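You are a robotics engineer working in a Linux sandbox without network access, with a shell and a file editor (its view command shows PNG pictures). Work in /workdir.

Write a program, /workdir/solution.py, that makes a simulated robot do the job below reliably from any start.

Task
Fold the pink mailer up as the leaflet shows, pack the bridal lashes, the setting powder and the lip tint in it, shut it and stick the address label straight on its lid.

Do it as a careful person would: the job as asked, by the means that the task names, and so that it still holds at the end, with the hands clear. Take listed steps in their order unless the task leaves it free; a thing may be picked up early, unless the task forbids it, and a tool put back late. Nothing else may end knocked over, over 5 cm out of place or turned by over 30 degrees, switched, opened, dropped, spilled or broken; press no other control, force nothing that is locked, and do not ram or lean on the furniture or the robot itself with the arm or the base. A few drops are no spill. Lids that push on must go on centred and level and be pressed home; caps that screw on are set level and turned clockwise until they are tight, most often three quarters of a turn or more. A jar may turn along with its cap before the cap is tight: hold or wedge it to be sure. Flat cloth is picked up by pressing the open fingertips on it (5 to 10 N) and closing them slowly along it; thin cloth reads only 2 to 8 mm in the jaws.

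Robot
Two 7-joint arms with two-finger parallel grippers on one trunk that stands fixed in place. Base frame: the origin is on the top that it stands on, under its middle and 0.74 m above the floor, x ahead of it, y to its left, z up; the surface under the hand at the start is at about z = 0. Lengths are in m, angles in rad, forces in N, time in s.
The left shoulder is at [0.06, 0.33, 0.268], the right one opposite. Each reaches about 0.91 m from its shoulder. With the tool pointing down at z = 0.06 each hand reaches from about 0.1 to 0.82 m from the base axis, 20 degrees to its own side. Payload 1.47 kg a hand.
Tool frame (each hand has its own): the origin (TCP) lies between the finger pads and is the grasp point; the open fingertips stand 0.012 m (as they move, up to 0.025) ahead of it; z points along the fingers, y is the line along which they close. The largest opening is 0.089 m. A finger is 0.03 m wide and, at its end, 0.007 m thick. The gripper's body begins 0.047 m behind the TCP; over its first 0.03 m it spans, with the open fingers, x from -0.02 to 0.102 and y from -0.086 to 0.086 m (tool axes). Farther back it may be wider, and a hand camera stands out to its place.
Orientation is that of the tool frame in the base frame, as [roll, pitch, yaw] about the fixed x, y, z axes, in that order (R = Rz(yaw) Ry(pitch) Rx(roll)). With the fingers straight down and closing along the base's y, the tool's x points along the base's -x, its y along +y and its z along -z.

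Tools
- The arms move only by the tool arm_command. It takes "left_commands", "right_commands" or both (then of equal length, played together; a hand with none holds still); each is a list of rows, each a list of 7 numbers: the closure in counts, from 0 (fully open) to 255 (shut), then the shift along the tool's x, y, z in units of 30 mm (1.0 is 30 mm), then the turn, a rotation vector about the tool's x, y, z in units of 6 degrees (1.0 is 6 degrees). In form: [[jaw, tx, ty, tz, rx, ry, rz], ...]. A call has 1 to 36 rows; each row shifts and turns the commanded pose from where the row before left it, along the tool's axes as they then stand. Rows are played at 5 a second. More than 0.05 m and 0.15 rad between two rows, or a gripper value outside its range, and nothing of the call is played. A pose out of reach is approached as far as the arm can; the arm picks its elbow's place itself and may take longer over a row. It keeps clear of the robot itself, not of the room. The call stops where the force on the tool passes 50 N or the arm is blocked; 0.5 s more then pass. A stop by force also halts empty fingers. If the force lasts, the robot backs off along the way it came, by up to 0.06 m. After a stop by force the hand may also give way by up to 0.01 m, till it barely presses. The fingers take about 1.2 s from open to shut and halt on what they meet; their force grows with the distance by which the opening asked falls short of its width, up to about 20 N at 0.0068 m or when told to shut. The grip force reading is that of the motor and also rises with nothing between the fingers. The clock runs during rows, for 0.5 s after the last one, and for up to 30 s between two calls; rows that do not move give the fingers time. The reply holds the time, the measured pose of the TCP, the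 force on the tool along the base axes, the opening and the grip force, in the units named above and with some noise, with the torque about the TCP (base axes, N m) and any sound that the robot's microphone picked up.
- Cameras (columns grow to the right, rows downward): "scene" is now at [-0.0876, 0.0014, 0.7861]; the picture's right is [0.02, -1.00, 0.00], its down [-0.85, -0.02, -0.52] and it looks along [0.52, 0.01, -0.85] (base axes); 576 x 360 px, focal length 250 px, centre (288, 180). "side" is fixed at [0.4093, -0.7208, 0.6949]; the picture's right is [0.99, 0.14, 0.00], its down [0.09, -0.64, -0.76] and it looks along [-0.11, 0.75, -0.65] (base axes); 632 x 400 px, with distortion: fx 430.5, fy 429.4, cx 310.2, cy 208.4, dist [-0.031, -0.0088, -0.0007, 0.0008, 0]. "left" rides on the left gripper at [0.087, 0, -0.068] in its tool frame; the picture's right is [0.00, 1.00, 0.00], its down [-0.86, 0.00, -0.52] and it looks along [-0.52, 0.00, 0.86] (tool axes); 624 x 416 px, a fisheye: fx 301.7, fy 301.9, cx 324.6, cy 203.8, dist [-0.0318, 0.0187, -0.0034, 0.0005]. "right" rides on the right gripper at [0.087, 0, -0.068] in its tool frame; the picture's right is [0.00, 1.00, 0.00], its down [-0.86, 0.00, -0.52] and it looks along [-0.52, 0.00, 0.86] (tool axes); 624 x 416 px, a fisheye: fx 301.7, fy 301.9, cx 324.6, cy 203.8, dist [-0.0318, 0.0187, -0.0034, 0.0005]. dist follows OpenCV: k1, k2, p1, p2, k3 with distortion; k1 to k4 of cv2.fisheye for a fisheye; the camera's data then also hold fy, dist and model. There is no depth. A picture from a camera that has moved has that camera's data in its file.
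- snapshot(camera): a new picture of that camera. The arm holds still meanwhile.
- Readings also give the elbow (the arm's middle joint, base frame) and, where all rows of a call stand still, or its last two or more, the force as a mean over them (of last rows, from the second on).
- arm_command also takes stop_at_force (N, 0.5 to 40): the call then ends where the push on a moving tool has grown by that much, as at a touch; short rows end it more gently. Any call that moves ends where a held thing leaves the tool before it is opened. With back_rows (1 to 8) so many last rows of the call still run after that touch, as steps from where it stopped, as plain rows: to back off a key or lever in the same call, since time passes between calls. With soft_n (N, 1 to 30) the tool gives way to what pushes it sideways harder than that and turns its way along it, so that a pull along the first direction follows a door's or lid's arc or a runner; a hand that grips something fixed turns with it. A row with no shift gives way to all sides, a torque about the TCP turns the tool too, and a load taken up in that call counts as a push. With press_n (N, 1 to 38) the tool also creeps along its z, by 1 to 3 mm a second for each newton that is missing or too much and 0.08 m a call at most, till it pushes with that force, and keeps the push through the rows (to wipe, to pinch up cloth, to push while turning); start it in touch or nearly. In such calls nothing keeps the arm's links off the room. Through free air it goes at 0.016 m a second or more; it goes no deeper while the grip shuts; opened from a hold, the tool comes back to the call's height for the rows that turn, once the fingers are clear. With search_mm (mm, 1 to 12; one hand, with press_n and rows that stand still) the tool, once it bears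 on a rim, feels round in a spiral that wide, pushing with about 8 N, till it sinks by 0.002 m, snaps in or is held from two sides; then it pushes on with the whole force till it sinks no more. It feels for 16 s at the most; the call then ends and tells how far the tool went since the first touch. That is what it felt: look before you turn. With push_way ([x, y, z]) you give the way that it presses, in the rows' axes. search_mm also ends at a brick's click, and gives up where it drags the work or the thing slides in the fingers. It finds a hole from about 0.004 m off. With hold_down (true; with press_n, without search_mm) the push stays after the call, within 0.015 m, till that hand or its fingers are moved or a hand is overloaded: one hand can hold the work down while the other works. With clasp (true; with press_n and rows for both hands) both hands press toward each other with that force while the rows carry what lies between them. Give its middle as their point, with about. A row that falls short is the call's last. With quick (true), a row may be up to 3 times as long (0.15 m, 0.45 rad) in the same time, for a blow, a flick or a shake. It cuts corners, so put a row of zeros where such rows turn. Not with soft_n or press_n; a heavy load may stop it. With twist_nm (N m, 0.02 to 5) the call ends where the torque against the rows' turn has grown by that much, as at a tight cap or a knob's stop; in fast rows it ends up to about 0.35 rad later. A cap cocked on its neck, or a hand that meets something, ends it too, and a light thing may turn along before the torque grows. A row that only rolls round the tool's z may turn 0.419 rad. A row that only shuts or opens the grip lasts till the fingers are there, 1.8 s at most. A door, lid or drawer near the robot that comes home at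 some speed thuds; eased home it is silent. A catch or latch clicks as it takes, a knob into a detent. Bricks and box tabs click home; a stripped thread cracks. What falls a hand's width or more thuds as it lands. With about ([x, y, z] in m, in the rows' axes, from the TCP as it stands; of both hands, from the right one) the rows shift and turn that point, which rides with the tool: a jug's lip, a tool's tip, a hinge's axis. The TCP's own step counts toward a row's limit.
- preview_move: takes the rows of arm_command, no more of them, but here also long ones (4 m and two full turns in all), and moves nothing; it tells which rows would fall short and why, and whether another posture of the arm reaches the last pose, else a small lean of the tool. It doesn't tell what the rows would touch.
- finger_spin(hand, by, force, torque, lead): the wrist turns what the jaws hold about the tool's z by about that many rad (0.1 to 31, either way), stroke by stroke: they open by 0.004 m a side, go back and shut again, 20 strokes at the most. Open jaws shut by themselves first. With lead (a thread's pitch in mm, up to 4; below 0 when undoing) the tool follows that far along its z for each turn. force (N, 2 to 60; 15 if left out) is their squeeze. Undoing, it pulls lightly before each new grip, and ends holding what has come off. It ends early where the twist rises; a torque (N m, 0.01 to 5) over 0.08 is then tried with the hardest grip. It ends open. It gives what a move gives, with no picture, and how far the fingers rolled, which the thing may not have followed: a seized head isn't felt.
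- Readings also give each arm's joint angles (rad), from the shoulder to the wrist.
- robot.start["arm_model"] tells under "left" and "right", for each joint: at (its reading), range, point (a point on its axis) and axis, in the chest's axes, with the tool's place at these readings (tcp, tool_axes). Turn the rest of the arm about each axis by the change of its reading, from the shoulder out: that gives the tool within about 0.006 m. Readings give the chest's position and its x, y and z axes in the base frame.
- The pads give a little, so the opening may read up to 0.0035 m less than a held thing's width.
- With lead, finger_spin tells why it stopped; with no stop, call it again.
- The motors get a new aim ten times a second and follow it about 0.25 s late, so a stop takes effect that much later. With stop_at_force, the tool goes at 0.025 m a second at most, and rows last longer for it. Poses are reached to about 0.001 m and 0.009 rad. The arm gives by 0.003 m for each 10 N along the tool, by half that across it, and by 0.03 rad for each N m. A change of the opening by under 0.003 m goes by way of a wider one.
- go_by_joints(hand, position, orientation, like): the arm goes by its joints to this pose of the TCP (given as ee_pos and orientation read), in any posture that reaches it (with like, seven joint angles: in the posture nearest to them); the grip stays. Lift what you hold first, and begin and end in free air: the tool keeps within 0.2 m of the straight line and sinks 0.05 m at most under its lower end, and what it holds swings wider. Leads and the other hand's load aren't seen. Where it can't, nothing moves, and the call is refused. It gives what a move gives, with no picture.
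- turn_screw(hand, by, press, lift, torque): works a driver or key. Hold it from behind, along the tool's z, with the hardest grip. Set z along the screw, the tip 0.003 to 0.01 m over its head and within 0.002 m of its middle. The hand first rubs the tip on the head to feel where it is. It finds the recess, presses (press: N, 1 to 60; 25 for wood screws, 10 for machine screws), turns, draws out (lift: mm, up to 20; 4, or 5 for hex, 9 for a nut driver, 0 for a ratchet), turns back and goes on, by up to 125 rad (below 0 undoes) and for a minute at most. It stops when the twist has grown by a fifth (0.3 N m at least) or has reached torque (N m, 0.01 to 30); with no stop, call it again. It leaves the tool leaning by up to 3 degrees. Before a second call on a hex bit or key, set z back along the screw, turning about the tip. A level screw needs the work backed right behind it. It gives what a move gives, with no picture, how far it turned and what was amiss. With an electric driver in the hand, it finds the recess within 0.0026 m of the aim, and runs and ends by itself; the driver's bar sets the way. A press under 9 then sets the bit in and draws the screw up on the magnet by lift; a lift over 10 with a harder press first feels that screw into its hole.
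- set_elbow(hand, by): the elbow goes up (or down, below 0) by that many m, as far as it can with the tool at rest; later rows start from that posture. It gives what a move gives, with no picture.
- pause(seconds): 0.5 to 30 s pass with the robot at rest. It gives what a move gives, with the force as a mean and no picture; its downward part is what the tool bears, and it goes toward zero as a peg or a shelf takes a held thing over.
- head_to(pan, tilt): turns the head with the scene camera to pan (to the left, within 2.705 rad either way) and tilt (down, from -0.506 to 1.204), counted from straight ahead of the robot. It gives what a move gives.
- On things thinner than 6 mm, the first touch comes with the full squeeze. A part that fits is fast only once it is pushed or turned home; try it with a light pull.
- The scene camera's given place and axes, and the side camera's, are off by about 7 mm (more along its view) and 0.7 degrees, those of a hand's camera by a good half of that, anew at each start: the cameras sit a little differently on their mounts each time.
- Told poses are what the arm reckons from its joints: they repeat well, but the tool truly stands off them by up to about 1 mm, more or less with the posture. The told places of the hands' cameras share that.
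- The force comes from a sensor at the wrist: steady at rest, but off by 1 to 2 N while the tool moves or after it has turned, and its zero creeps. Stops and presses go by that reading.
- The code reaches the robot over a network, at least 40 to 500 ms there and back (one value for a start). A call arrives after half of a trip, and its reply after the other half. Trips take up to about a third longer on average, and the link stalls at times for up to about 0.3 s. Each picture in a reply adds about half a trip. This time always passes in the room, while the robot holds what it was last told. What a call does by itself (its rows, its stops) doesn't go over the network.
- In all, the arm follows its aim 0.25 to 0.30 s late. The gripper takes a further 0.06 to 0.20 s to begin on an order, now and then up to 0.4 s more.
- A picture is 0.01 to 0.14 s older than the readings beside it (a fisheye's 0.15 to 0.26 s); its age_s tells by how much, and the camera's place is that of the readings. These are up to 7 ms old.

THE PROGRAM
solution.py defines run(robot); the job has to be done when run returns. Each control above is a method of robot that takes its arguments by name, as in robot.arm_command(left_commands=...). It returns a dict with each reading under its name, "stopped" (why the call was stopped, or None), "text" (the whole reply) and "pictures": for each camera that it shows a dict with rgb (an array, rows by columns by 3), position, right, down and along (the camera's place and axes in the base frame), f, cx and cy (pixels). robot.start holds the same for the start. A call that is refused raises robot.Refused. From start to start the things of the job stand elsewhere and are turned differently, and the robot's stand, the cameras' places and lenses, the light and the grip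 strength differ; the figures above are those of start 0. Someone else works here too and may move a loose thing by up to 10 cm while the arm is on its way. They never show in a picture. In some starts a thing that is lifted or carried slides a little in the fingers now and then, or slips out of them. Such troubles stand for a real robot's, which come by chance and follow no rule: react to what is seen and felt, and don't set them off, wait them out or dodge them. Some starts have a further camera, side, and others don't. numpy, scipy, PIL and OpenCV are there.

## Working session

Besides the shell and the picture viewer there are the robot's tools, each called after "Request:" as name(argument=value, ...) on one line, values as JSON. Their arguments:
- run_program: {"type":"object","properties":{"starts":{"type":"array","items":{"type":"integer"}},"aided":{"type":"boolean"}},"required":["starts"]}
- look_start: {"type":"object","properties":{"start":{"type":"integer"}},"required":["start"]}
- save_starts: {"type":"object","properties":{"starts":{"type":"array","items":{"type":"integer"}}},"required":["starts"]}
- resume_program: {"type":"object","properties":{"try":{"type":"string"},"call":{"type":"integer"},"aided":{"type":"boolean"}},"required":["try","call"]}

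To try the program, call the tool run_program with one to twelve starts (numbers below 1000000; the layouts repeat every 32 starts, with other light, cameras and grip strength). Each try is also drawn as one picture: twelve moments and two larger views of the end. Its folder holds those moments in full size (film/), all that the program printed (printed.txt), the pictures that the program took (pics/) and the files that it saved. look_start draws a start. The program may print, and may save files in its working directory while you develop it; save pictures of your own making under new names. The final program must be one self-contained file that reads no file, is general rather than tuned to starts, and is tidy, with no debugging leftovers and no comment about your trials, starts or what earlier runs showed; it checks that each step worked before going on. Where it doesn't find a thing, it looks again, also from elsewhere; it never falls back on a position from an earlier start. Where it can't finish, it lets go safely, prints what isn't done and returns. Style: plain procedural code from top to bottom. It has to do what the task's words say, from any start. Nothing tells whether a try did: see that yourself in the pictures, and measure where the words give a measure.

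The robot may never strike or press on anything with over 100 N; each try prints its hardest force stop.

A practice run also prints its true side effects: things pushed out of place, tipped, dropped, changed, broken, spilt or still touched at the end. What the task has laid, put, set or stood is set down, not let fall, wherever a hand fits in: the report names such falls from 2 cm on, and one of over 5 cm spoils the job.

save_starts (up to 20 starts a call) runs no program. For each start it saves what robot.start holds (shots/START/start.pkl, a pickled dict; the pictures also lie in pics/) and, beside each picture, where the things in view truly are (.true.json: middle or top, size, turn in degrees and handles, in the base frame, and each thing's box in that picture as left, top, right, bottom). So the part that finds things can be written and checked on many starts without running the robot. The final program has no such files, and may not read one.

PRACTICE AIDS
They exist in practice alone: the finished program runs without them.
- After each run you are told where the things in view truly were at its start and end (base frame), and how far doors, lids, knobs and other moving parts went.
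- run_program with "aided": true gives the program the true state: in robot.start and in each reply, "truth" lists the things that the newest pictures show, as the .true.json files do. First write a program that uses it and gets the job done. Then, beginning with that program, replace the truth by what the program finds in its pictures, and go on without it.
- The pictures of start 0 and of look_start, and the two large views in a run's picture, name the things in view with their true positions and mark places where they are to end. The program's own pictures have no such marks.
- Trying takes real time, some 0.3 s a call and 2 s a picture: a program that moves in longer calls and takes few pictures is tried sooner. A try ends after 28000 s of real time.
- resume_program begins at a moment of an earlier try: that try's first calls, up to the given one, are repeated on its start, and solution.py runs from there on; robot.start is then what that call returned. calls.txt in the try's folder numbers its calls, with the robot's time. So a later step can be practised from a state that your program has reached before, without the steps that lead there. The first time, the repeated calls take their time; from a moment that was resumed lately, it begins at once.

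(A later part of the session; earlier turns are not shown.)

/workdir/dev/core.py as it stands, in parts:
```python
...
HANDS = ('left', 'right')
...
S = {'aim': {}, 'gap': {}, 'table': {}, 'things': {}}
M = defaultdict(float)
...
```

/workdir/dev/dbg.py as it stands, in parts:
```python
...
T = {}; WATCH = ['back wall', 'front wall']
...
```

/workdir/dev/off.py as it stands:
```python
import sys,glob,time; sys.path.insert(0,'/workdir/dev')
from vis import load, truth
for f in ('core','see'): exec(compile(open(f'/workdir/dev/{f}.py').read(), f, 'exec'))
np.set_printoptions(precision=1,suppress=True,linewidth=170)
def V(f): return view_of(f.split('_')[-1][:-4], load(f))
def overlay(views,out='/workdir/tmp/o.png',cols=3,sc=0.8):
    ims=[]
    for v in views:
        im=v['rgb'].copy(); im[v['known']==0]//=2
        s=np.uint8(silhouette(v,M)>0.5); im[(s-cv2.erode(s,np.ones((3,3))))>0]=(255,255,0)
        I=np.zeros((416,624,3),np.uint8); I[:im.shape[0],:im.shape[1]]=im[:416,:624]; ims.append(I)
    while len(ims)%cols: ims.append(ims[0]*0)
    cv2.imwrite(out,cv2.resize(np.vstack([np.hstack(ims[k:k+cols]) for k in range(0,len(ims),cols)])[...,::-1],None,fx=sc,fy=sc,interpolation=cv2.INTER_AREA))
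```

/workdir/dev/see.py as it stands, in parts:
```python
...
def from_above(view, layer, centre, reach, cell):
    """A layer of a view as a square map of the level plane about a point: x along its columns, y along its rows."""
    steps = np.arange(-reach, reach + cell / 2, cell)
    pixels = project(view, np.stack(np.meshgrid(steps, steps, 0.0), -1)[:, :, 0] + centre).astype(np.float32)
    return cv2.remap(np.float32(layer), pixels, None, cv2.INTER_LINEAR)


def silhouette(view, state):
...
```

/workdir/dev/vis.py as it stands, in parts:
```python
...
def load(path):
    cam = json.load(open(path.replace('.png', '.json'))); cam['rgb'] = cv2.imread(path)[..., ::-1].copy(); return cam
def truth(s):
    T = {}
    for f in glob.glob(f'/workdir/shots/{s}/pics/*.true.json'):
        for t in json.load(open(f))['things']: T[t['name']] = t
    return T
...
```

```bash
cd /workdir && cat dev/dbg.py dev/dry.py dev/arm.py; for f in dev/e*.py; do echo "## $f"; cat $f; done
```

```text
np.set_printoptions(suppress=True, precision=1, linewidth=170)
T = {}; WATCH = ['back wall', 'front wall']
def note(reply):
    if 'left_ee_pos' in reply:
        S['reply'] = reply
        odd = [l for l in reply['text'].split('\n') if ('out of reach' in l or 'limit' in l or 'blocked' in l or 'sound' in l or 'click' in l or 'left the' in l) ]
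        if odd: print('   !', ' | '.join(odd)[:260])
    if reply.get('truth'):
        S['seen'] = [t['name'].replace('pink mailer ', '') for t in reply['truth']]
        for t in reply['truth']: T[t['name'].replace('pink mailer ', '')] = t
    return reply
def snap(*cams):
    for c in cams: r = note(S['robot'].snapshot(camera=c))
    return r['pictures'][c]
def tip(h, spot=TIP):
    p, R = pose(h)
    return to_mailer(p + R @ np.array(spot, float))
def fm(v): return ','.join(f'{x:.1f}'.rstrip('0').rstrip('.') for x in v)
def check(tag='', hands=HANDS):
    m = T.get('pink mailer')
    s = ' '.join(f"{''.join(w[0] for w in n.split())}={T[n]['now']:.0f}" for n in sorted(S.get('seen', [])) if abs(T[n].get('now', 0)) > 1.5 and abs(T[n]['now'] - 90) > 1.5)
    if m: s += f" d={fm(to_mailer(1000 * np.array(m['centre']))[:2])},{wrap(m['yaw'] - S['yaw']):.1f}" + (f" tilt={m['tilt']}" if m['tilt'] else '')
    print(f"{tag} t{S['reply']['time_s']:.0f}", *[f"{h[0].upper()}({fm(np.round(tip(h)))})F({fm(force(h) @ S['axes'])})" for h in hands], s)
def true_frame():
    m = T['pink mailer']; c = np.array(m['centre']); yaw = m['yaw']
    if 'left outer wall' in S['seen'] and 'right outer wall' in S['seen']:
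        a, b = np.array(T['left outer wall']['pivot']), np.array(T['right outer wall']['pivot'])
        yaw += wrap(np.degrees(np.arctan2(*(b - a)[1::-1])) - yaw) * 0.6; c = (a + b + c) / 3
    set_mailer(1000 * c[0], 1000 * c[1], wrap(yaw))
def begin(robot):
    S['robot'] = robot
    note(robot.start)
    if 'reply' not in S: wait(0.5)
    for h in HANDS:
        settle(h); S['gap'][h] = opening(h) if S['reply'][h + '_grasp_force'] < 5 else 0
def stepwise(ways, cam='side', **options):
    for k in range(max(len(w) for w in ways.values())):
        ok = play({h: [w[k]] for h, w in ways.items()}, **options)
        if cam: snap(cam)
        print(fm(force(list(ways)[0]) @ S['axes']), round(opening(list(ways)[0]), 1), S['reply'][list(ways)[0] + '_grasp_force'], [round(T[n]['now']) for n in WATCH if n in T], end=' | ')
        if not ok: raise Failed('stop')
def run(robot):
    try: trial(robot)
    except Failed as e:
        import traceback; print('FAILED', e, [f'{f.name}:{f.lineno}' for f in traceback.extract_tb(e.__traceback__)][1:]); snap('scene'); check('at fail')
LOG = []
_play = play
def play(ways, step=45.0, **options):
    import sys
    before = {h: (S['aim'][h], list(S['reply'][h + '_joint angles'])) for h in ways}
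    ok = _play(ways, step, **options)
    f = sys._getframe(1); names = []
    while f: names.append(f'{f.f_code.co_name}:{f.f_lineno}'); f = f.f_back
    for h, way in ways.items():
        LOG.append(dict(hand=h, q0=before[h][1], q1=list(S['reply'][h + '_joint angles']), ok=ok, t=S['reply']['time_s'], F=force(h), at=names[:4],
                        path=[before[h][0]] + [q for a, b in zip([before[h][0]] + way, way) for q in line(a, b, step)]))
    return ok
_run = run
def run(robot):
    import pickle
    try: _run(robot)
    finally: pickle.dump(LOG, open('log.pkl', 'wb'))

def true_lid():
    for n in [n for n in T if 'wing' in n]: del T[n]
    snap('side', 'scene'); c = to_mailer(1000 * np.array(T[[n for n in T if 'wing' in n][0]]['pivot'])) - LID_HINGE
    return np.degrees(np.arctan2(c[2], c[1]))
import sys, numpy as np
sys.path.insert(0, '/workdir/dev')
from arm import *
BOXES = [((-16, -13, -18), (16, 13, 25)), ((-16, -49, -47), (16, 49, -30)), ((-32, -50, -100), (32, 50, -47)), ((-56, -22, -118), (0, 22, -80)),
         ((70, -20, -96), (108, 20, -64)), ((-38, -38, -285), (38, 38, -100))]
PTS = np.vstack([np.stack(np.meshgrid(*[np.linspace(a, b, max(2, int((b - a) / 25) + 1)) for a, b in zip(*bx)]), -1).reshape(-1, 3) for bx in BOXES])
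def gap(pose, P):
    L = (P - pose[0]) @ pose[1]
    return min(np.linalg.norm(np.maximum(np.maximum(np.array(a) - L, L - np.array(b)), 0), axis=1).min() for a, b in BOXES)
POST = np.array([(75, y, z) for y in (-25, 0, 25) for z in (100, 122)] + [(52 * np.cos(a), 52 * np.sin(a), z) for a in np.linspace(-2, 2, 9) for z in (20, 60)]
                + [(45 - 0.15 * (z - 120), y, z) for y in (-18, 18) for z in range(120, 700, 30)])
def ik(hand, pose):
    p, R = pose; w = p - 247 * R[:, 2] - fk(hand, np.zeros(7))[2][1]
    q = np.array([np.arctan2(w[1], w[0]), 0, 0, 2.3, 0, 0.85, 0]); start = fk(hand, q)[:2]
    ax = np.cross(start[1][:, 2], R[:, 2]); ang = np.arctan2(np.linalg.norm(ax), start[1][:, 2] @ R[:, 2])
    R1 = Rot.from_rotvec(ax / (np.linalg.norm(ax) + 1e-9) * ang).as_matrix() @ start[1]
    for a, b in ((start, (p, R1)), ((p, R1), pose), (pose, pose)):
        v = Rot.from_matrix(b[1] @ a[1].T).as_rotvec()
        for k in np.linspace(0, 1, 13)[1:]:
            pp, RR, J = jac(hand, q); J[:, 2] = 0
            e = np.r_[(a[0] + (b[0] - a[0]) * k - pp) / 1000, Rot.from_matrix(Rot.from_rotvec(v * k).as_matrix() @ a[1] @ RR.T).as_rotvec()]
            q = q + J.T @ np.linalg.solve(J @ J.T + 1e-5 * np.eye(6), e)
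    q[6] = (q[6] + np.pi) % (2 * np.pi) - np.pi
    return q
class Fake:
    class Refused(Exception): pass
    def __init__(s, start=0, verbose=False, obstacles=None):
        d = pickle.load(open(f'/workdir/shots/{start}/start.pkl', 'rb'))
        s.q = {h: np.array(d[h + '_joint angles']) for h in ('left', 'right')}
        s.aim = {h: fk(h, s.q[h])[:2] for h in s.q}; s.aim = {h: (p, Rot.from_matrix(R).as_matrix()) for h, (p, R) in s.aim.items()}
        s.jaw = {h: 0 for h in s.q}; s.t = 0; s.bad = []; s.verbose = verbose; s.obstacles = obstacles or {}
        s.start = dict(d, **s.reply())
    def reply(s, stopped=None):
        r = dict(time_s=s.t, stopped=stopped, text='click')
        for h, (p, R) in s.aim.items():
            r.update({h + '_ee_pos': p / 1000, h + '_orientation': Rot.from_matrix(R).as_euler('xyz'), h + '_force': np.zeros(3), h + '_joint angles': s.q[h],
                      h + '_opening': max(0.003, 0.0888 * (1 - s.jaw[h] / 255)), h + '_grasp_force': 0})
        return r
    def pause(s, seconds): s.t += seconds; return s.reply()
    def head_to(s, **k): return s.reply()
    def snapshot(s, camera): return dict(pictures={camera: None})
    def set_elbow(s, hand, by): s.q[hand] = ik(hand, s.aim[hand]); return s.reply()
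    def go_by_joints(s, hand, position, orientation, like=None):
        s.aim[hand] = (1000 * np.array(position), Rot.from_euler('xyz', orientation).as_matrix()); return s.set_elbow(hand, 0)
    def arm_command(s, left_commands=None, right_commands=None, stop_at_force=None, **o):
        cmd = {h: c for h, c in (('left', left_commands), ('right', right_commands)) if c}; Q = {h: [] for h in cmd}; stopped = None; near = {}
        for k in range(len(list(cmd.values())[0])):
            s.t += 0.2
            for h, c in cmd.items():
                p, R = s.aim[h]; r = np.array(c[k]); s.jaw[h] = r[0]
                new = (p + R @ r[1:4] * 30, R @ Rot.from_rotvec(np.radians(6 * r[4:])).as_matrix())
                s.q[h] = follow(h, s.q[h], [s.aim[h], new], 3)[-1]; s.aim[h] = new; Q[h].append(s.q[h])
                if stop_at_force and (new[0] + new[1][:, 2] * 24)[2] < 0: stopped = 'force'
                other = s.aim['left' if h == 'right' else 'right']
                for n, P in dict(hand=PTS @ other[1].T + other[0], post=POST, **s.obstacles).items(): near[n] = min(near.get(n, 999), gap(new, P))
            if stopped: break
        s.t += 0.7
        f = sys._getframe(1)
        while f.f_code.co_name in ('play', 'move', 'travel', 'nudge', 'hold', 'let_up'): f = f.f_back
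        for h in cmd:
            q = np.degrees(Q[h]); w = []
            for n, v, bad in (('j3', abs(q[:, 2]).max(), 150), ('j4', q[:, 3].max(), 174), ('j5', abs(q[:, 4]).max(), 150), ('j7', abs(q[:, 6]).max(), 170),
                              ('jump', abs(np.diff(q, axis=0)).max() if len(q) > 1 else 0, 35)):
                if v > bad: w.append(f'{n}={v:.0f}')
            w += [f'{n}:{v:.0f}' for n, v in near.items() if v < 20]
            if s.verbose is None: s.bad += [f'{h[0]}.{f.f_code.co_name[:6]}{f.f_lineno}:' + ','.join(w)] * bool(w)
            elif w or s.verbose: print(h[0], f'{f.f_code.co_name}:{f.f_lineno}', q[-1].round().astype(int), *w)
        return s.reply(stopped)
def program(files=('core', 'fold', 'shut')):
    G = {}
    for f in files: exec(compile(open(f'/workdir/dev/{f}.py').read(), f, 'exec'), G)
    G['snap'] = G['check'] = G['print'] = lambda *a, **k: None
    G['stepwise'] = lambda ways, cam=None, **o: G['move'](ways, **o); G['WATCH'] = []
    return G
def begin(G, robot):
    G['S']['robot'] = robot; G['note'](robot.start)
    for h in G['HANDS']: G['settle'](h); G['S']['gap'][h] = 88

def scan(stage, poses, files=('core', 'fold', 'shut'), **kw):
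    G = program(files); travel = G['travel']
    def fresh(goals, *a, **k):
        robot = G['S']['robot']
        for h, g in goals.items(): robot.aim[h] = g[:2]; G['note'](robot.set_elbow(h, 0)); G['settle'](h)
    G['travel'] = fresh
    for p in poses:
        robot = Fake(0, None, **kw); begin(G, robot); G['set_mailer'](*p)
        fresh({'left': (np.array([350, 400, 300.]), G['tool'](0)), 'right': (np.array([350, -400, 300.]), G['tool'](0))})
        exec(stage, G); print(p, *robot.bad)
import pickle, numpy as np
from scipy.spatial.transform import Rotation as Rot
M = pickle.load(open('/workdir/shots/0/start.pkl', 'rb'))['arm_model']
def rot(a, t):
    K = np.array([[0, -a[2], a[1]], [a[2], 0, -a[0]], [-a[1], a[0], 0]]); return np.eye(3) + np.sin(t) * K + (1 - np.cos(t)) * K @ K
def fk(hand, q):
    m = M[hand]; R = np.eye(3); t = np.array([0, 0, 268.]); pts = []; axs = []
    for k in range(7):
        a = np.array(m['axis'][k]); a /= np.linalg.norm(a); p = 1000 * np.array(m['point'][k])
        pts.append(R @ p + t); axs.append(R @ a)
        r = rot(a, q[k] - m['at'][k]); t = t + R @ (p - r @ p); R = R @ r
    return R @ (1000 * np.array(m['tcp'])) + t, R @ np.array(m['tool_axes']).T, np.array(pts), np.array(axs)
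def jac(hand, q):
    p, R, pts, axs = fk(hand, q)
    return p, R, np.vstack([np.cross(axs, p - pts).T / 1000, axs.T])
def follow(hand, q, path, sub=6):
    q = np.array(q, float); out = []
    for a, b in zip(path, path[1:]):
        w = Rot.from_matrix(b[1] @ a[1].T).as_rotvec()
        for k in range(1, sub + 1):
            gp, gR = a[0] + (b[0] - a[0]) * k / sub, Rot.from_rotvec(w * k / sub).as_matrix() @ a[1]
            p, R, J = jac(hand, q)
            e = np.r_[(gp - p) / 1000, Rot.from_matrix(gR @ R.T).as_rotvec()]
            q = q + J.T @ np.linalg.solve(J @ J.T + 1e-5 * np.eye(6), e)
        out.append(q)
    return out
## dev/e1.py

def trial(robot):
    begin(robot); true_frame()
    raise_front(); snap('scene'); true_frame()
    park(1); grip_front(-1, 0); carry('right', 435, 45, 90); snap('side'); true_frame(); lever_back(-1); carry('right', 435, 45, 100); snap('side'); check('lever'); true_frame()
    push_back(-1); snap('side', 'scene'); check('back'); true_frame()
    if T['back wall']['now'] > 60:
        make_side(-1, 1); snap('side', 'scene'); check('side1'); true_frame()
## dev/e2.py

def trial(robot):
    begin(robot); snap('left'); true_frame(); lid = true_lid(); carry('right', 310, 30, 100)
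    bend_tuck(1, lid)
    hold_side(1); let_go('right', 24); close_lid(-1); let_up('left'); park(1); park(-1); snap('side', 'scene'); true_frame()
    t = T['address label']
    take_label(1, 1000 * np.array(t['centre']), t['yaw'])
    stick_label(1); park(-1); snap('side', 'scene'); check('end')
## dev/e3.py

def trial(robot):
    begin(robot)
    for x, y, z, az, pitch in ((330, 210, 230, 75, 5), (290, 150, 200, -25, 5), (320, 360, 250, 0, 15), (230, 560, 250, 25, 10)):
        travel({h: (np.array([x, s * y, z], float), tool(s * az, pitch), OPEN) for h, s in zip(HANDS, (1, -1))}); wait(0.5)
        snap('left', 'right')
    snap('scene')
```

```bash
cd /workdir && cat tmp/grid.py tmp/z.py tmp/m.py tmp/t.py; python3 tmp/grid.py tmp/o.png 3 0.9 0 shots/{0,8,29,31,7,11}/pics/000_scene.png; cat shots/0/pics/000_scene.true.json | python3 -c "
import json,sys
for t in json.load(sys.stdin)['things']: print({k:v for k,v in t.items() if k!='box'})" | cut -c1-260; nproc
```

```text
import sys,cv2,numpy as np
# usage: grid.py out cols scale rot files...
out,cols,sc,rot=sys.argv[1],int(sys.argv[2]),float(sys.argv[3]),int(sys.argv[4])
ims=[]
for f in sys.argv[5:]:
    im=cv2.imread(f)
    if rot: im=im[::-1,::-1].copy()
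    im=cv2.resize(im,None,fx=sc,fy=sc,interpolation=cv2.INTER_CUBIC if sc>1 else cv2.INTER_AREA)
    cv2.putText(im,f.split('/')[-1][:-4],(4,14),0,0.5,(0,255,255),1)
    ims.append(im)
H=max(i.shape[0] for i in ims);W=max(i.shape[1] for i in ims)
rows=(len(ims)+cols-1)//cols
M=np.zeros((rows*H,cols*W,3),np.uint8)
for k,i in enumerate(ims): M[k//cols*H:k//cols*H+i.shape[0],k%cols*W:k%cols*W+i.shape[1]]=i
cv2.imwrite(out,M)
import sys,glob
from PIL import Image
run=sys.argv[1]; box=tuple(map(int,sys.argv[2].split(','))); cols=int(sys.argv[3]); sc=float(sys.argv[4])
run,_,cam=run.partition(':'); fs=sorted(glob.glob(f'runs/{run}_*/pics/*_{cam or "side"}.png'))
if len(sys.argv)>5: fs=eval('fs['+sys.argv[5]+']')
w,h=int((box[2]-box[0])*sc),int((box[3]-box[1])*sc)
im=Image.new('RGB',(w*cols,h*((len(fs)+cols-1)//cols)))
for k,f in enumerate(fs): im.paste(Image.open(f).crop(box).resize((w,h),Image.LANCZOS),((k%cols)*w,(k//cols)*h))
im.save('tmp/o.png'); print(len(fs))
import sys; sys.path.insert(0,'dev')
from vis import *
ims=[]
for s in map(int,sys.argv[1:]):
    cam=load(f'shots/{s}/pics/000_scene.png'); px=0.42
    im=rect(cam,(0,0),-90,(-600,600),(-150,700),0,px).copy()
    P=lambda x,y:(int((600-y)*px),int((700-x)*px))
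    for x in range(-100,701,100):
        for y in range(-500,501,100): cv2.circle(im,P(x,y),1 if (x%500 and y) else 2,(255,255,0),-1)
    cv2.putText(im,str(s),(4,20),0,0.7,(255,255,255),2)
    ims.append(im)
while len(ims)%3: ims.append(ims[0]*0)
cv2.imwrite('tmp/o.png',np.vstack([np.hstack(ims[k:k+3]) for k in range(0,len(ims),3)])[...,::-1])
import sys; sys.path.insert(0,'dev')
from vis import *
ims=[]
for s in range(32):
    T=truth(s)
    f=lambda n: (lambda t: '(%4d,%4d,%4d)'%(1000*t['centre'][0],1000*t['centre'][1],t.get('yaw',999)) if t else '-')(T.get(n))
    cam=load(f'shots/{s}/pics/000_scene.png')
    im=rect(cam,(0,0),-90,(-600,600),(-100,650),0,0.32)
    g=im.astype(int); green=(g[...,1]>g[...,0]*0.95)&(g[...,1]>g[...,2])
    rows=np.where(green.mean(1)>0.12)[0]
    print(s,'M',f('pink mailer'),'T',f('order tray'),'L',f('address label'),'edge',round(650-rows[0]/0.32))
    cv2.putText(im,str(s),(4,14),0,0.5,(255,255,0),1)
    if T['pink mailer']['yaw']>0: ims.append(im[40:215])
ims+= [ims[0]*0]*2
cv2.imwrite('tmp/a.png',np.vstack([np.hstack(ims[i:i+4]) for i in range(0,24,4)])[...,::-1])
{'name': 'pink mailer', 'centre': [0.304, 0.05, 0.002], 'size': [0.186, 0.103, 0.003], 'yaw': 94.0, 'tilt': 0, 'foot_top_z': [0.0, 0.003]}
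{'name': 'bridal lashes', 'centre': [0.377, -0.289, 0.013], 'size': [0.1, 0.05, 0.017], 'yaw': 89.0, 'tilt': 0, 'foot_top_z': [0.004, 0.021]}
{'name': 'pink mailer inside', 'top': [0.3, 0.05, 0.003], 'size': [0.142, 0.076], 'yaw': 94.0}
{'name': 'setting powder', 'centre': [0.221, -0.285, 0.013], 'size': [0.056, 0.056, 0.017], 'yaw': 89.0, 'tilt': 0, 'foot_top_z': [0.004, 0.021]}
{'name': 'lip tint', 'centre': [0.299, -0.287, 0.014], 'size': [0.105, 0.024, 0.019], 'yaw': 89.0, 'tilt': 0, 'foot_top_z': [0.004, 0.023]}
{'name': 'address label', 'centre': [0.313, 0.386, 0.076], 'size': [0.089, 0.044, 0.0], 'yaw': 79.0, 'tilt': 0, 'foot_top_z': [0.075, 0.076]}
{'name': 'pink mailer right front ear', 'centre': [0.381, 0.168, 0.002], 'handles': [[0.377, 0.184, 0.002]], 'moves': 'turns', 'axis': [1.0, 0.06, 0.0], 'pivot': [0.385, 0.145, 0.002], 'now': -0.0, 'shut_open': [90.0, 0.0]}
{'name': 'pink mailer front wall', 'centre': [0.39, 0.056, 0.002], 'moves': 'turns', 'axis': [0.06, -1.0, 0.0], 'pivot': [0.356, 0.053, 0.002], 'now': 0.0, 'shut_open': [90.0, 0.0]}
{'name': 'pink mailer right outer wall', 'centre': [0.296, 0.178, 0.002], 'moves': 'turns', 'axis': [1.0, 0.06, 0.0], 'pivot': [0.298, 0.143, 0.002], 'now': -0.0, 'shut_open': [90.0, 0.0]}
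{'name': 'order tray', 'centre': [0.297, -0.287, 0.006], 'size': [0.16, 0.26, 0.011], 'yaw': 89.0, 'tilt': 0, 'foot_top_z': [0.0, 0.011]}
{'name': 'pink mailer right wall top', 'centre': [0.294, 0.215, 0.002], 'moves': 'turns', 'axis': [1.0, 0.06, 0.0], 'pivot': [0.294, 0.212, 0.002], 'now': -0.0, 'shut_open': [90.0, 0.0]}
{'name': 'pink mailer left inner wall', 'centre': [0.317, -0.152, 0.002], 'handles': [[0.319, -0.179, 0.002]], 'moves': 'turns', 'axis': [-1.0, -0.06, 0.0], 'pivot': [0.315, -0.119, 0.002], 'now': -0.0, 'shut_open': [90.0, 0.0]}
{'name': 'pink mailer right inner wall', 'centre': [0.291, 0.252, 0.002], 'handles': [[0.29, 0.279, 0.002]], 'moves': 'turns', 'axis': [1.0, 0.06, 0.0], 'pivot': [0.293, 0.219, 0.002], 'now': -0.0, 'shut_open': [90.0, 0.0]}
{'name': 'pink mailer left front ear', 'centre': [0.396, -0.057, 0.002], 'handles': [[0.393, -0.074, 0.002]], 'moves': 'turns', 'axis': [-1.0, -0.06, 0.0], 'pivot': [0.397, -0.034, 0.002], 'now': -0.0, 'shut_open': [90.0, 0.0]}
{'name': 'pink mailer left wall top', 'centre': [0.315, -0.116, 0.002], 'moves': 'turns', 'axis': [-1.0, -0.06, 0.0], 'pivot': [0.315, -0.112, 0.002], 'now': -0.0, 'shut_open': [90.0, 0.0]}
{'name': 'pink mailer right back ear', 'centre': [0.213, 0.157, 0.002], 'handles': [[0.215, 0.174, 0.002]], 'moves': 'turns', 'axis': [1.0, 0.06, 0.0], 'pivot': [0.212, 0.134, 0.002], 'now': 0.0, 'shut_open': [90.0, 0.0]}
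2
```

View /workdir/tmp/o.png

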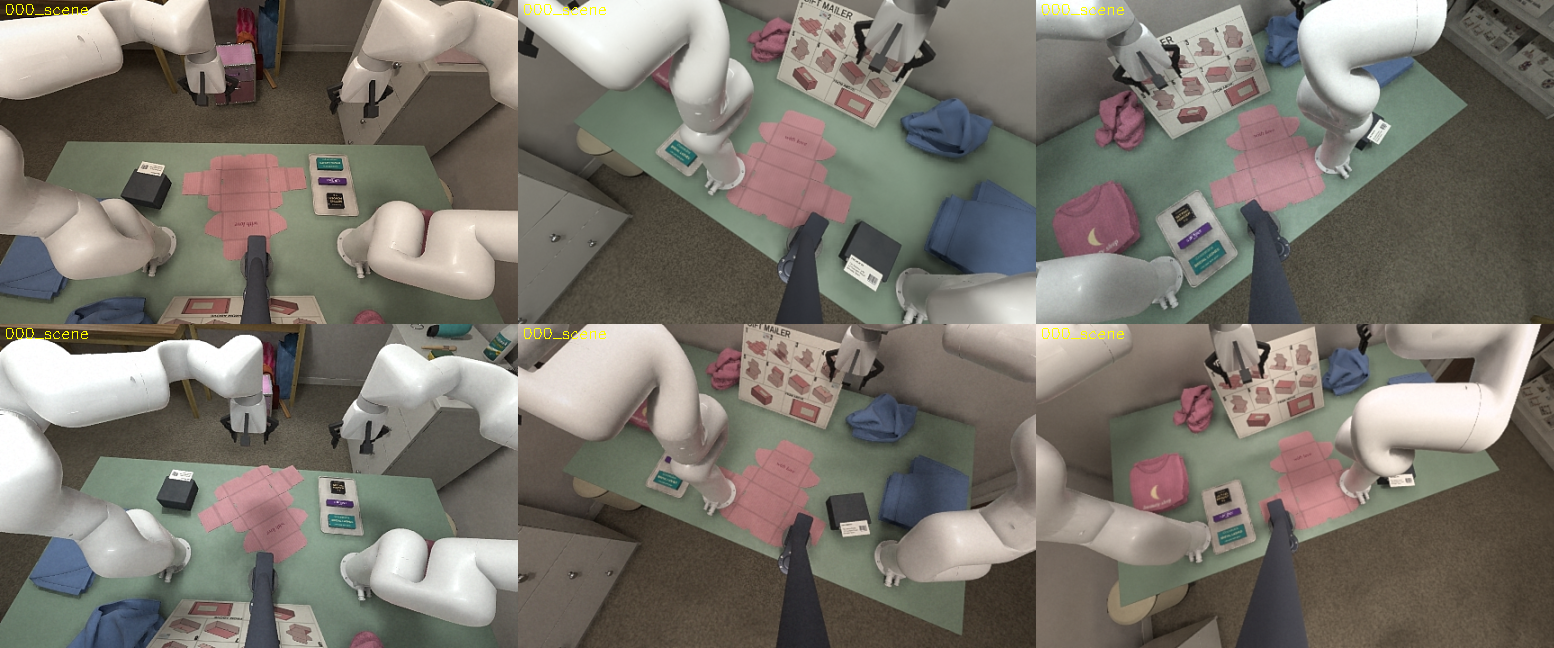

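```bash
cd /workdir && cat > tmp/c.py <<'E'
exec(open('/workdir/dev/off.py').read())
for s in range(32):
    M.clear(); m=truth(s)['pink mailer']; M.update(x=1000*m['centre'][0],y=1000*m['centre'][1],yaw=m['yaw'])
    out=[]
    for c in ('scene','left','right'):
        S['table'][c]=(0,0); v=V(f'shots/{s}/pics/000_{c}.png'); sil=np.uint8(silhouette(v,M)>0.5)
        ring=(cv2.dilate(sil,np.ones((41,41)))>0)&(cv2.dilate(sil,np.ones((15,15)))==0); ins=cv2.erode(sil,np.ones((15,15)))>0
        if ins.sum()<500: out.append('-'); continue
        r,b,l=[np.median(v[k][ring]) for k in ('red','blue','light')]
        out.append('%3d %3d %.1f p(%2d %2d)'%(100*r,100*b,l,100*(np.median(v['red'][ins])-r),100*(np.median(v['blue'][ins])-b)))
    print(s,' | '.join(out))
E
python3 tmp/c.py
```

```text
0  -4 -17 5.0 p(41 14) |  -2 -16 5.0 p(40 13) |  -4 -16 5.1 p(39 12)
1  -5 -20 5.0 p(43 14) |  -6 -19 5.0 p(42 13) |  -3 -18 4.9 p(38 12)
2  -3 -18 5.1 p(41 14) |  -2 -21 5.2 p(39 13) |  -6 -20 4.8 p(43 14)
3 -10 -14 5.0 p(42 14) |  -8 -15 5.2 p(41 13) |  -7 -15 5.1 p(41 13)
4  -4 -17 5.0 p(40 13) |  -1 -18 5.2 p(40 13) |   4 -19 5.0 p(34 12)
5  -8 -17 5.0 p(42 14) |  -5 -17 5.0 p(41 13) |   5 -19 5.0 p(29 12)
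6  -4 -17 4.9 p(40 13) |  -8 -13 5.1 p(12  4) |  -8 -14 5.0 p(40 13)
7  -5 -13 4.9 p(40 13) |  -8 -14 4.9 p(14  8) | -
8 -11 -12 5.0 p(42 13) |  -8 -15 5.2 p(14  6) |  -7 -15 5.1 p(40 13)
9  -8 -12 5.0 p(40 13) |  -7 -13 5.1 p(42 14) | -12 -13 5.0 p(42 14)
10 -10 -11 4.8 p(42 14) | -14  -9 5.0 p(41 13) |  -5 -14 5.1 p(40 13)
11   1 -12 5.0 p(33 12) | -13 -11 5.1 p(43 13) | -12 -12 5.0 p(42 13)
12  -6 -12 5.0 p(40 13) |  -7 -13 5.1 p(40 13) |  -6 -14 5.2 p(39 13)
13  -7 -14 4.8 p(42 14) |  -8 -14 5.2 p(40 13) |  -9 -14 4.9 p( 9 15)
14  -4 -17 4.8 p(42 14) |   0 -22 4.9 p(43 14) |  -3 -20 5.0 p(40 12)
15 -13  -7 4.9 p(42 14) | -11 -10 5.1 p(40 13) | -11  -9 5.0 p(40 13)
16  -9 -12 4.9 p(42 13) | -11  -7 5.0 p(31  9) | -
17  -5 -19 4.9 p(42 14) |  -3 -19 5.1 p(41 13) |  -5 -18 4.8 p(41 14)
18  -7 -11 4.9 p(40 14) |  -7 -13 5.0 p(14  5) |  -9 -15 5.1 p(40 13)
19  -6 -17 4.9 p(40 13) |  -9 -15 5.1 p(15  8) |  -6 -16 5.0 p(40 14)
20  -5 -13 5.1 p(40 12) | -11 -11 5.1 p(40 12) |   0 -18 5.2 p(40 12)
21 -11 -13 5.0 p(41 14) |  -6 -14 5.1 p(42 12) |  -2 -14 5.2 p(39 12)
22   1 -19 5.0 p(41 13) |  -6 -16 5.2 p(40 12) |  -6 -15 5.4 p(38 12)
23 -10  -5 4.8 p(42 13) | -11  -7 4.9 p(45 14) | -11  -6 4.9 p(45 14)
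24  -7 -17 5.0 p(41 14) | - |  -5 -19 4.8 p(42 14)
25  -7 -15 4.9 p(41 14) | - |   7 -14 4.7 p(27 12)
26   0 -17 5.0 p(40 13) |  -6 -13 5.2 p(39 13) |  -1 -16 5.1 p(38 13)
27  -3 -17 4.9 p(42 14) |   0 -18 5.2 p(41 12) |  -4 -13 5.1 p(38 12)
28  -7 -13 4.9 p(42 14) |  -7 -14 5.0 p(42 13) | -11 -12 5.1 p(41 13)
29 -13  -8 5.0 p(40 13) | -13 -12 4.8 p(44 14) |  -8 -13 5.1 p(44 14)
30 -10 -11 4.8 p(43 14) |  -6 -13 5.0 p(42 13) |  -6 -12 5.0 p(41 13)
31 -11 -10 5.0 p(41 13) |  -5 -12 5.1 p(39 13) |  -5 -12 5.2 p(38 13)
```

```bash
cd /workdir && ls runs/079_start7/pics/*.png | tr '\n' ' '; cat > tmp/c.py <<'E'
exec(open('/workdir/dev/off.py').read())
ims=[]
for s in (0,7,11,24):
    M.clear(); S['table'].clear(); T=truth(s)
    vs=[V(f) for f in sorted(glob.glob(f'runs/079_start{s}/pics/*.png'))[-9:]]
    row=[]
    for n,z in (('order tray',21),('address label',76)):
        c=1000*np.array(T[n]['centre']); c[2]=z
        for v in [v for v in vs if v['camera']==HANDS[int(c[1]<0)]][1:]:
            row.append(np.uint8(from_above(v,v['rgb'],c,160,1.4)))
    ims.append(np.hstack(row))
cv2.imwrite('tmp/o.png',np.vstack(ims)[...,::-1])
E
python3 tmp/c.py; python3 tmp/t.py
```

```text
runs/079_start7/pics/000_left.png runs/079_start7/pics/000_right.png runs/079_start7/pics/000_scene.png runs/079_start7/pics/000_side.png runs/079_start7/pics/004_left.png runs/079_start7/pics/005_right.png runs/079_start7/pics/009_left.png runs/079_start7/pics/010_right.png runs/079_start7/pics/013_left.png runs/079_start7/pics/014_right.png runs/079_start7/pics/018_left.png runs/079_start7/pics/019_right.png runs/079_start7/pics/020_scene.png 0 M ( 304,  50,  94) T ( 297,-287,  89) L ( 313, 386,  79) edge 488
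1 M ( 281, -53, 103) T - L ( 398, 292,  61) edge 494
2 M ( 220, -11,  83) T ( 330,-397,   1) L ( 285, 375, 126) edge 441
3 M ( 274,  45,  69) T ( 294,-288,  90) L ( 303, 414,  90) edge 650
4 M ( 241, -79,  63) T - L ( 331, 326,  70) edge 441
5 M ( 275, -71,  62) T - L ( 407, 290,  94) edge 619
6 M ( 113, 135, -86) T - L (  73,-189, -85) edge 650
7 M (  85, 156, -98) T ( 114, 538, -88) L (  95,-164, -63) edge 650
8 M ( 119, 165, -79) T ( 110, 491, -92) L (  13,-161, -91) edge 650
9 M ( 108,-166, -79) T - L (  22,-465,-110) edge 650
10 M ( 292,  70, 112) T ( 371,-362,-178) L ( 337, 412, 104) edge 650
11 M (  76,-174, -89) T - L (  -3,-468,-106) edge 650
12 M ( 299,  85, 110) T ( 295,-290,  90) L ( 405, 376,  87) edge 481
13 M ( 260,  21,  75) T ( 260,-341,  91) L ( 276, 324, 107) edge 444
14 M ( 222, -29, 116) T - L ( 288, 357, 108) edge 431
15 M ( 312,  64, 109) T ( 295,-290,  90) L ( 390, 410, 114) edge 650
16 M ( 130, 165, -60) T ( 105, 490, -90) L (  91,-215, -69) edge 650
17 M ( 313,  13, 119) T ( 372,-359,-176) L ( 305, 325,  54) edge 494
18 M (  69, 164, -88) T - L ( 101,-183, -67) edge 650
19 M ( 111, 164, -65) T (  93, 541, -88) L (  39,-121, -87) edge 650
20 M ( 208,  62,  97) T ( 266,-347,-172) L ( 288, 421,  93) edge 400
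21 M ( 295,  -8, 117) T - L ( 398, 320, 116) edge 650
22 M ( 315,  -2,  60) T ( 295,-390,  90) L ( 382, 285,  94) edge 481
23 M ( 122,-159,-108) T - L (  57,-494, -82) edge 650
24 M ( 185,  27,  93) T ( 272,-364,-178) L ( 288, 402,  83) edge 397
25 M ( 261, -16,  96) T - L ( 305, 328,  83) edge 434
26 M ( 313,  26, 116) T ( 308,-291,  90) L ( 344, 365,  78) edge 497
27 M ( 237, -61,  73) T - L ( 283, 340, 102) edge 438
28 M ( 280,  45,  84) T ( 254,-334,  91) L ( 313, 369,  97) edge 438
29 M ( 127,-141,-107) T - L (  24,-496, -73) edge 650
30 M ( 289, -54,  88) T - L ( 342, 297, 117) edge 650
31 M ( 329,  65, 126) T ( 318,-291, -91) L ( 361, 364,  86) edge 650Traceback (most recent call last):
  File "/workdir/tmp/c.py", line 8, in <module>
    c=1000*np.array(T[n]['centre']); c[2]=z
                    ~^^^
KeyError: 'order tray'
```

View /workdir/tmp/o.png

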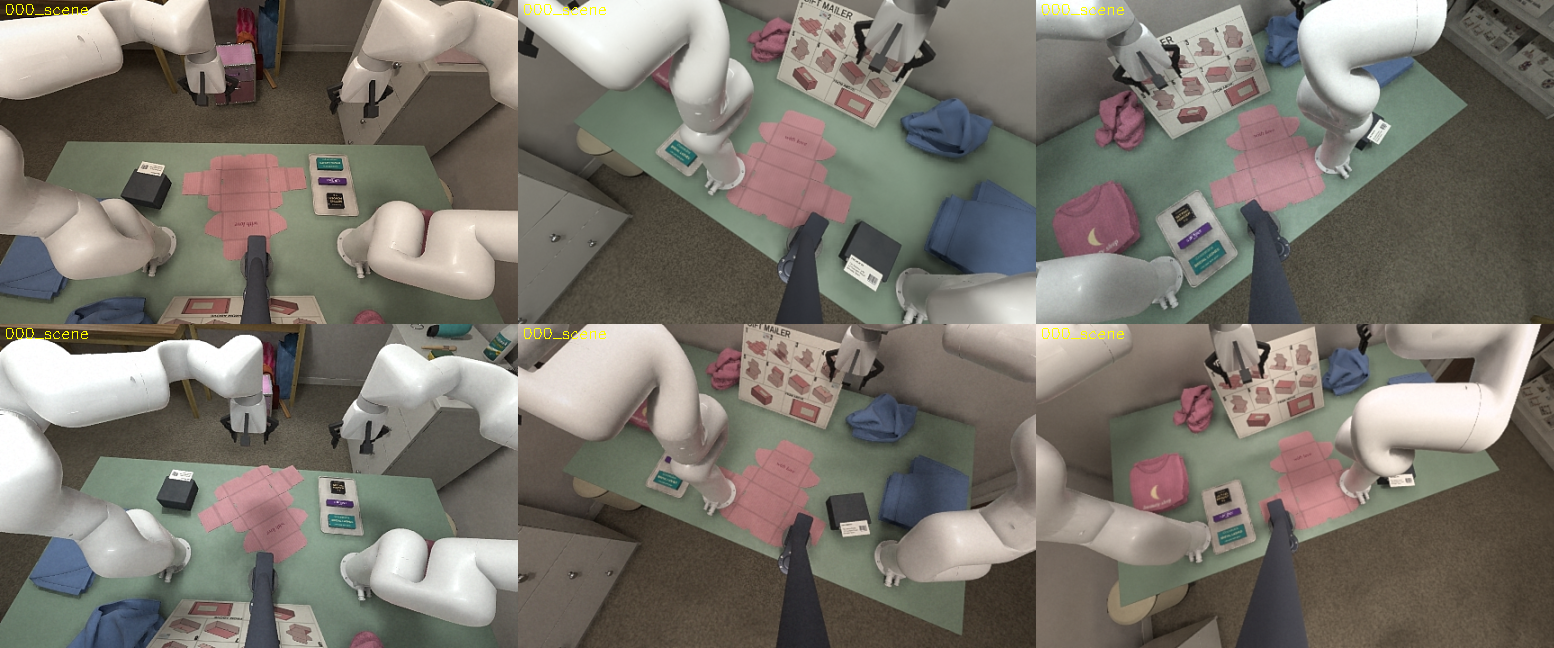

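```bash
cd /workdir && sed -i "s/'order tray'/'lip tint'/; s/c=1000\*np.array(T\[n\]\['centre'\])/c=1000*np.array((T.get(n) or T['order tray'])['centre'])/" tmp/c.py && python3 tmp/c.py
```

```text
(no output)
```

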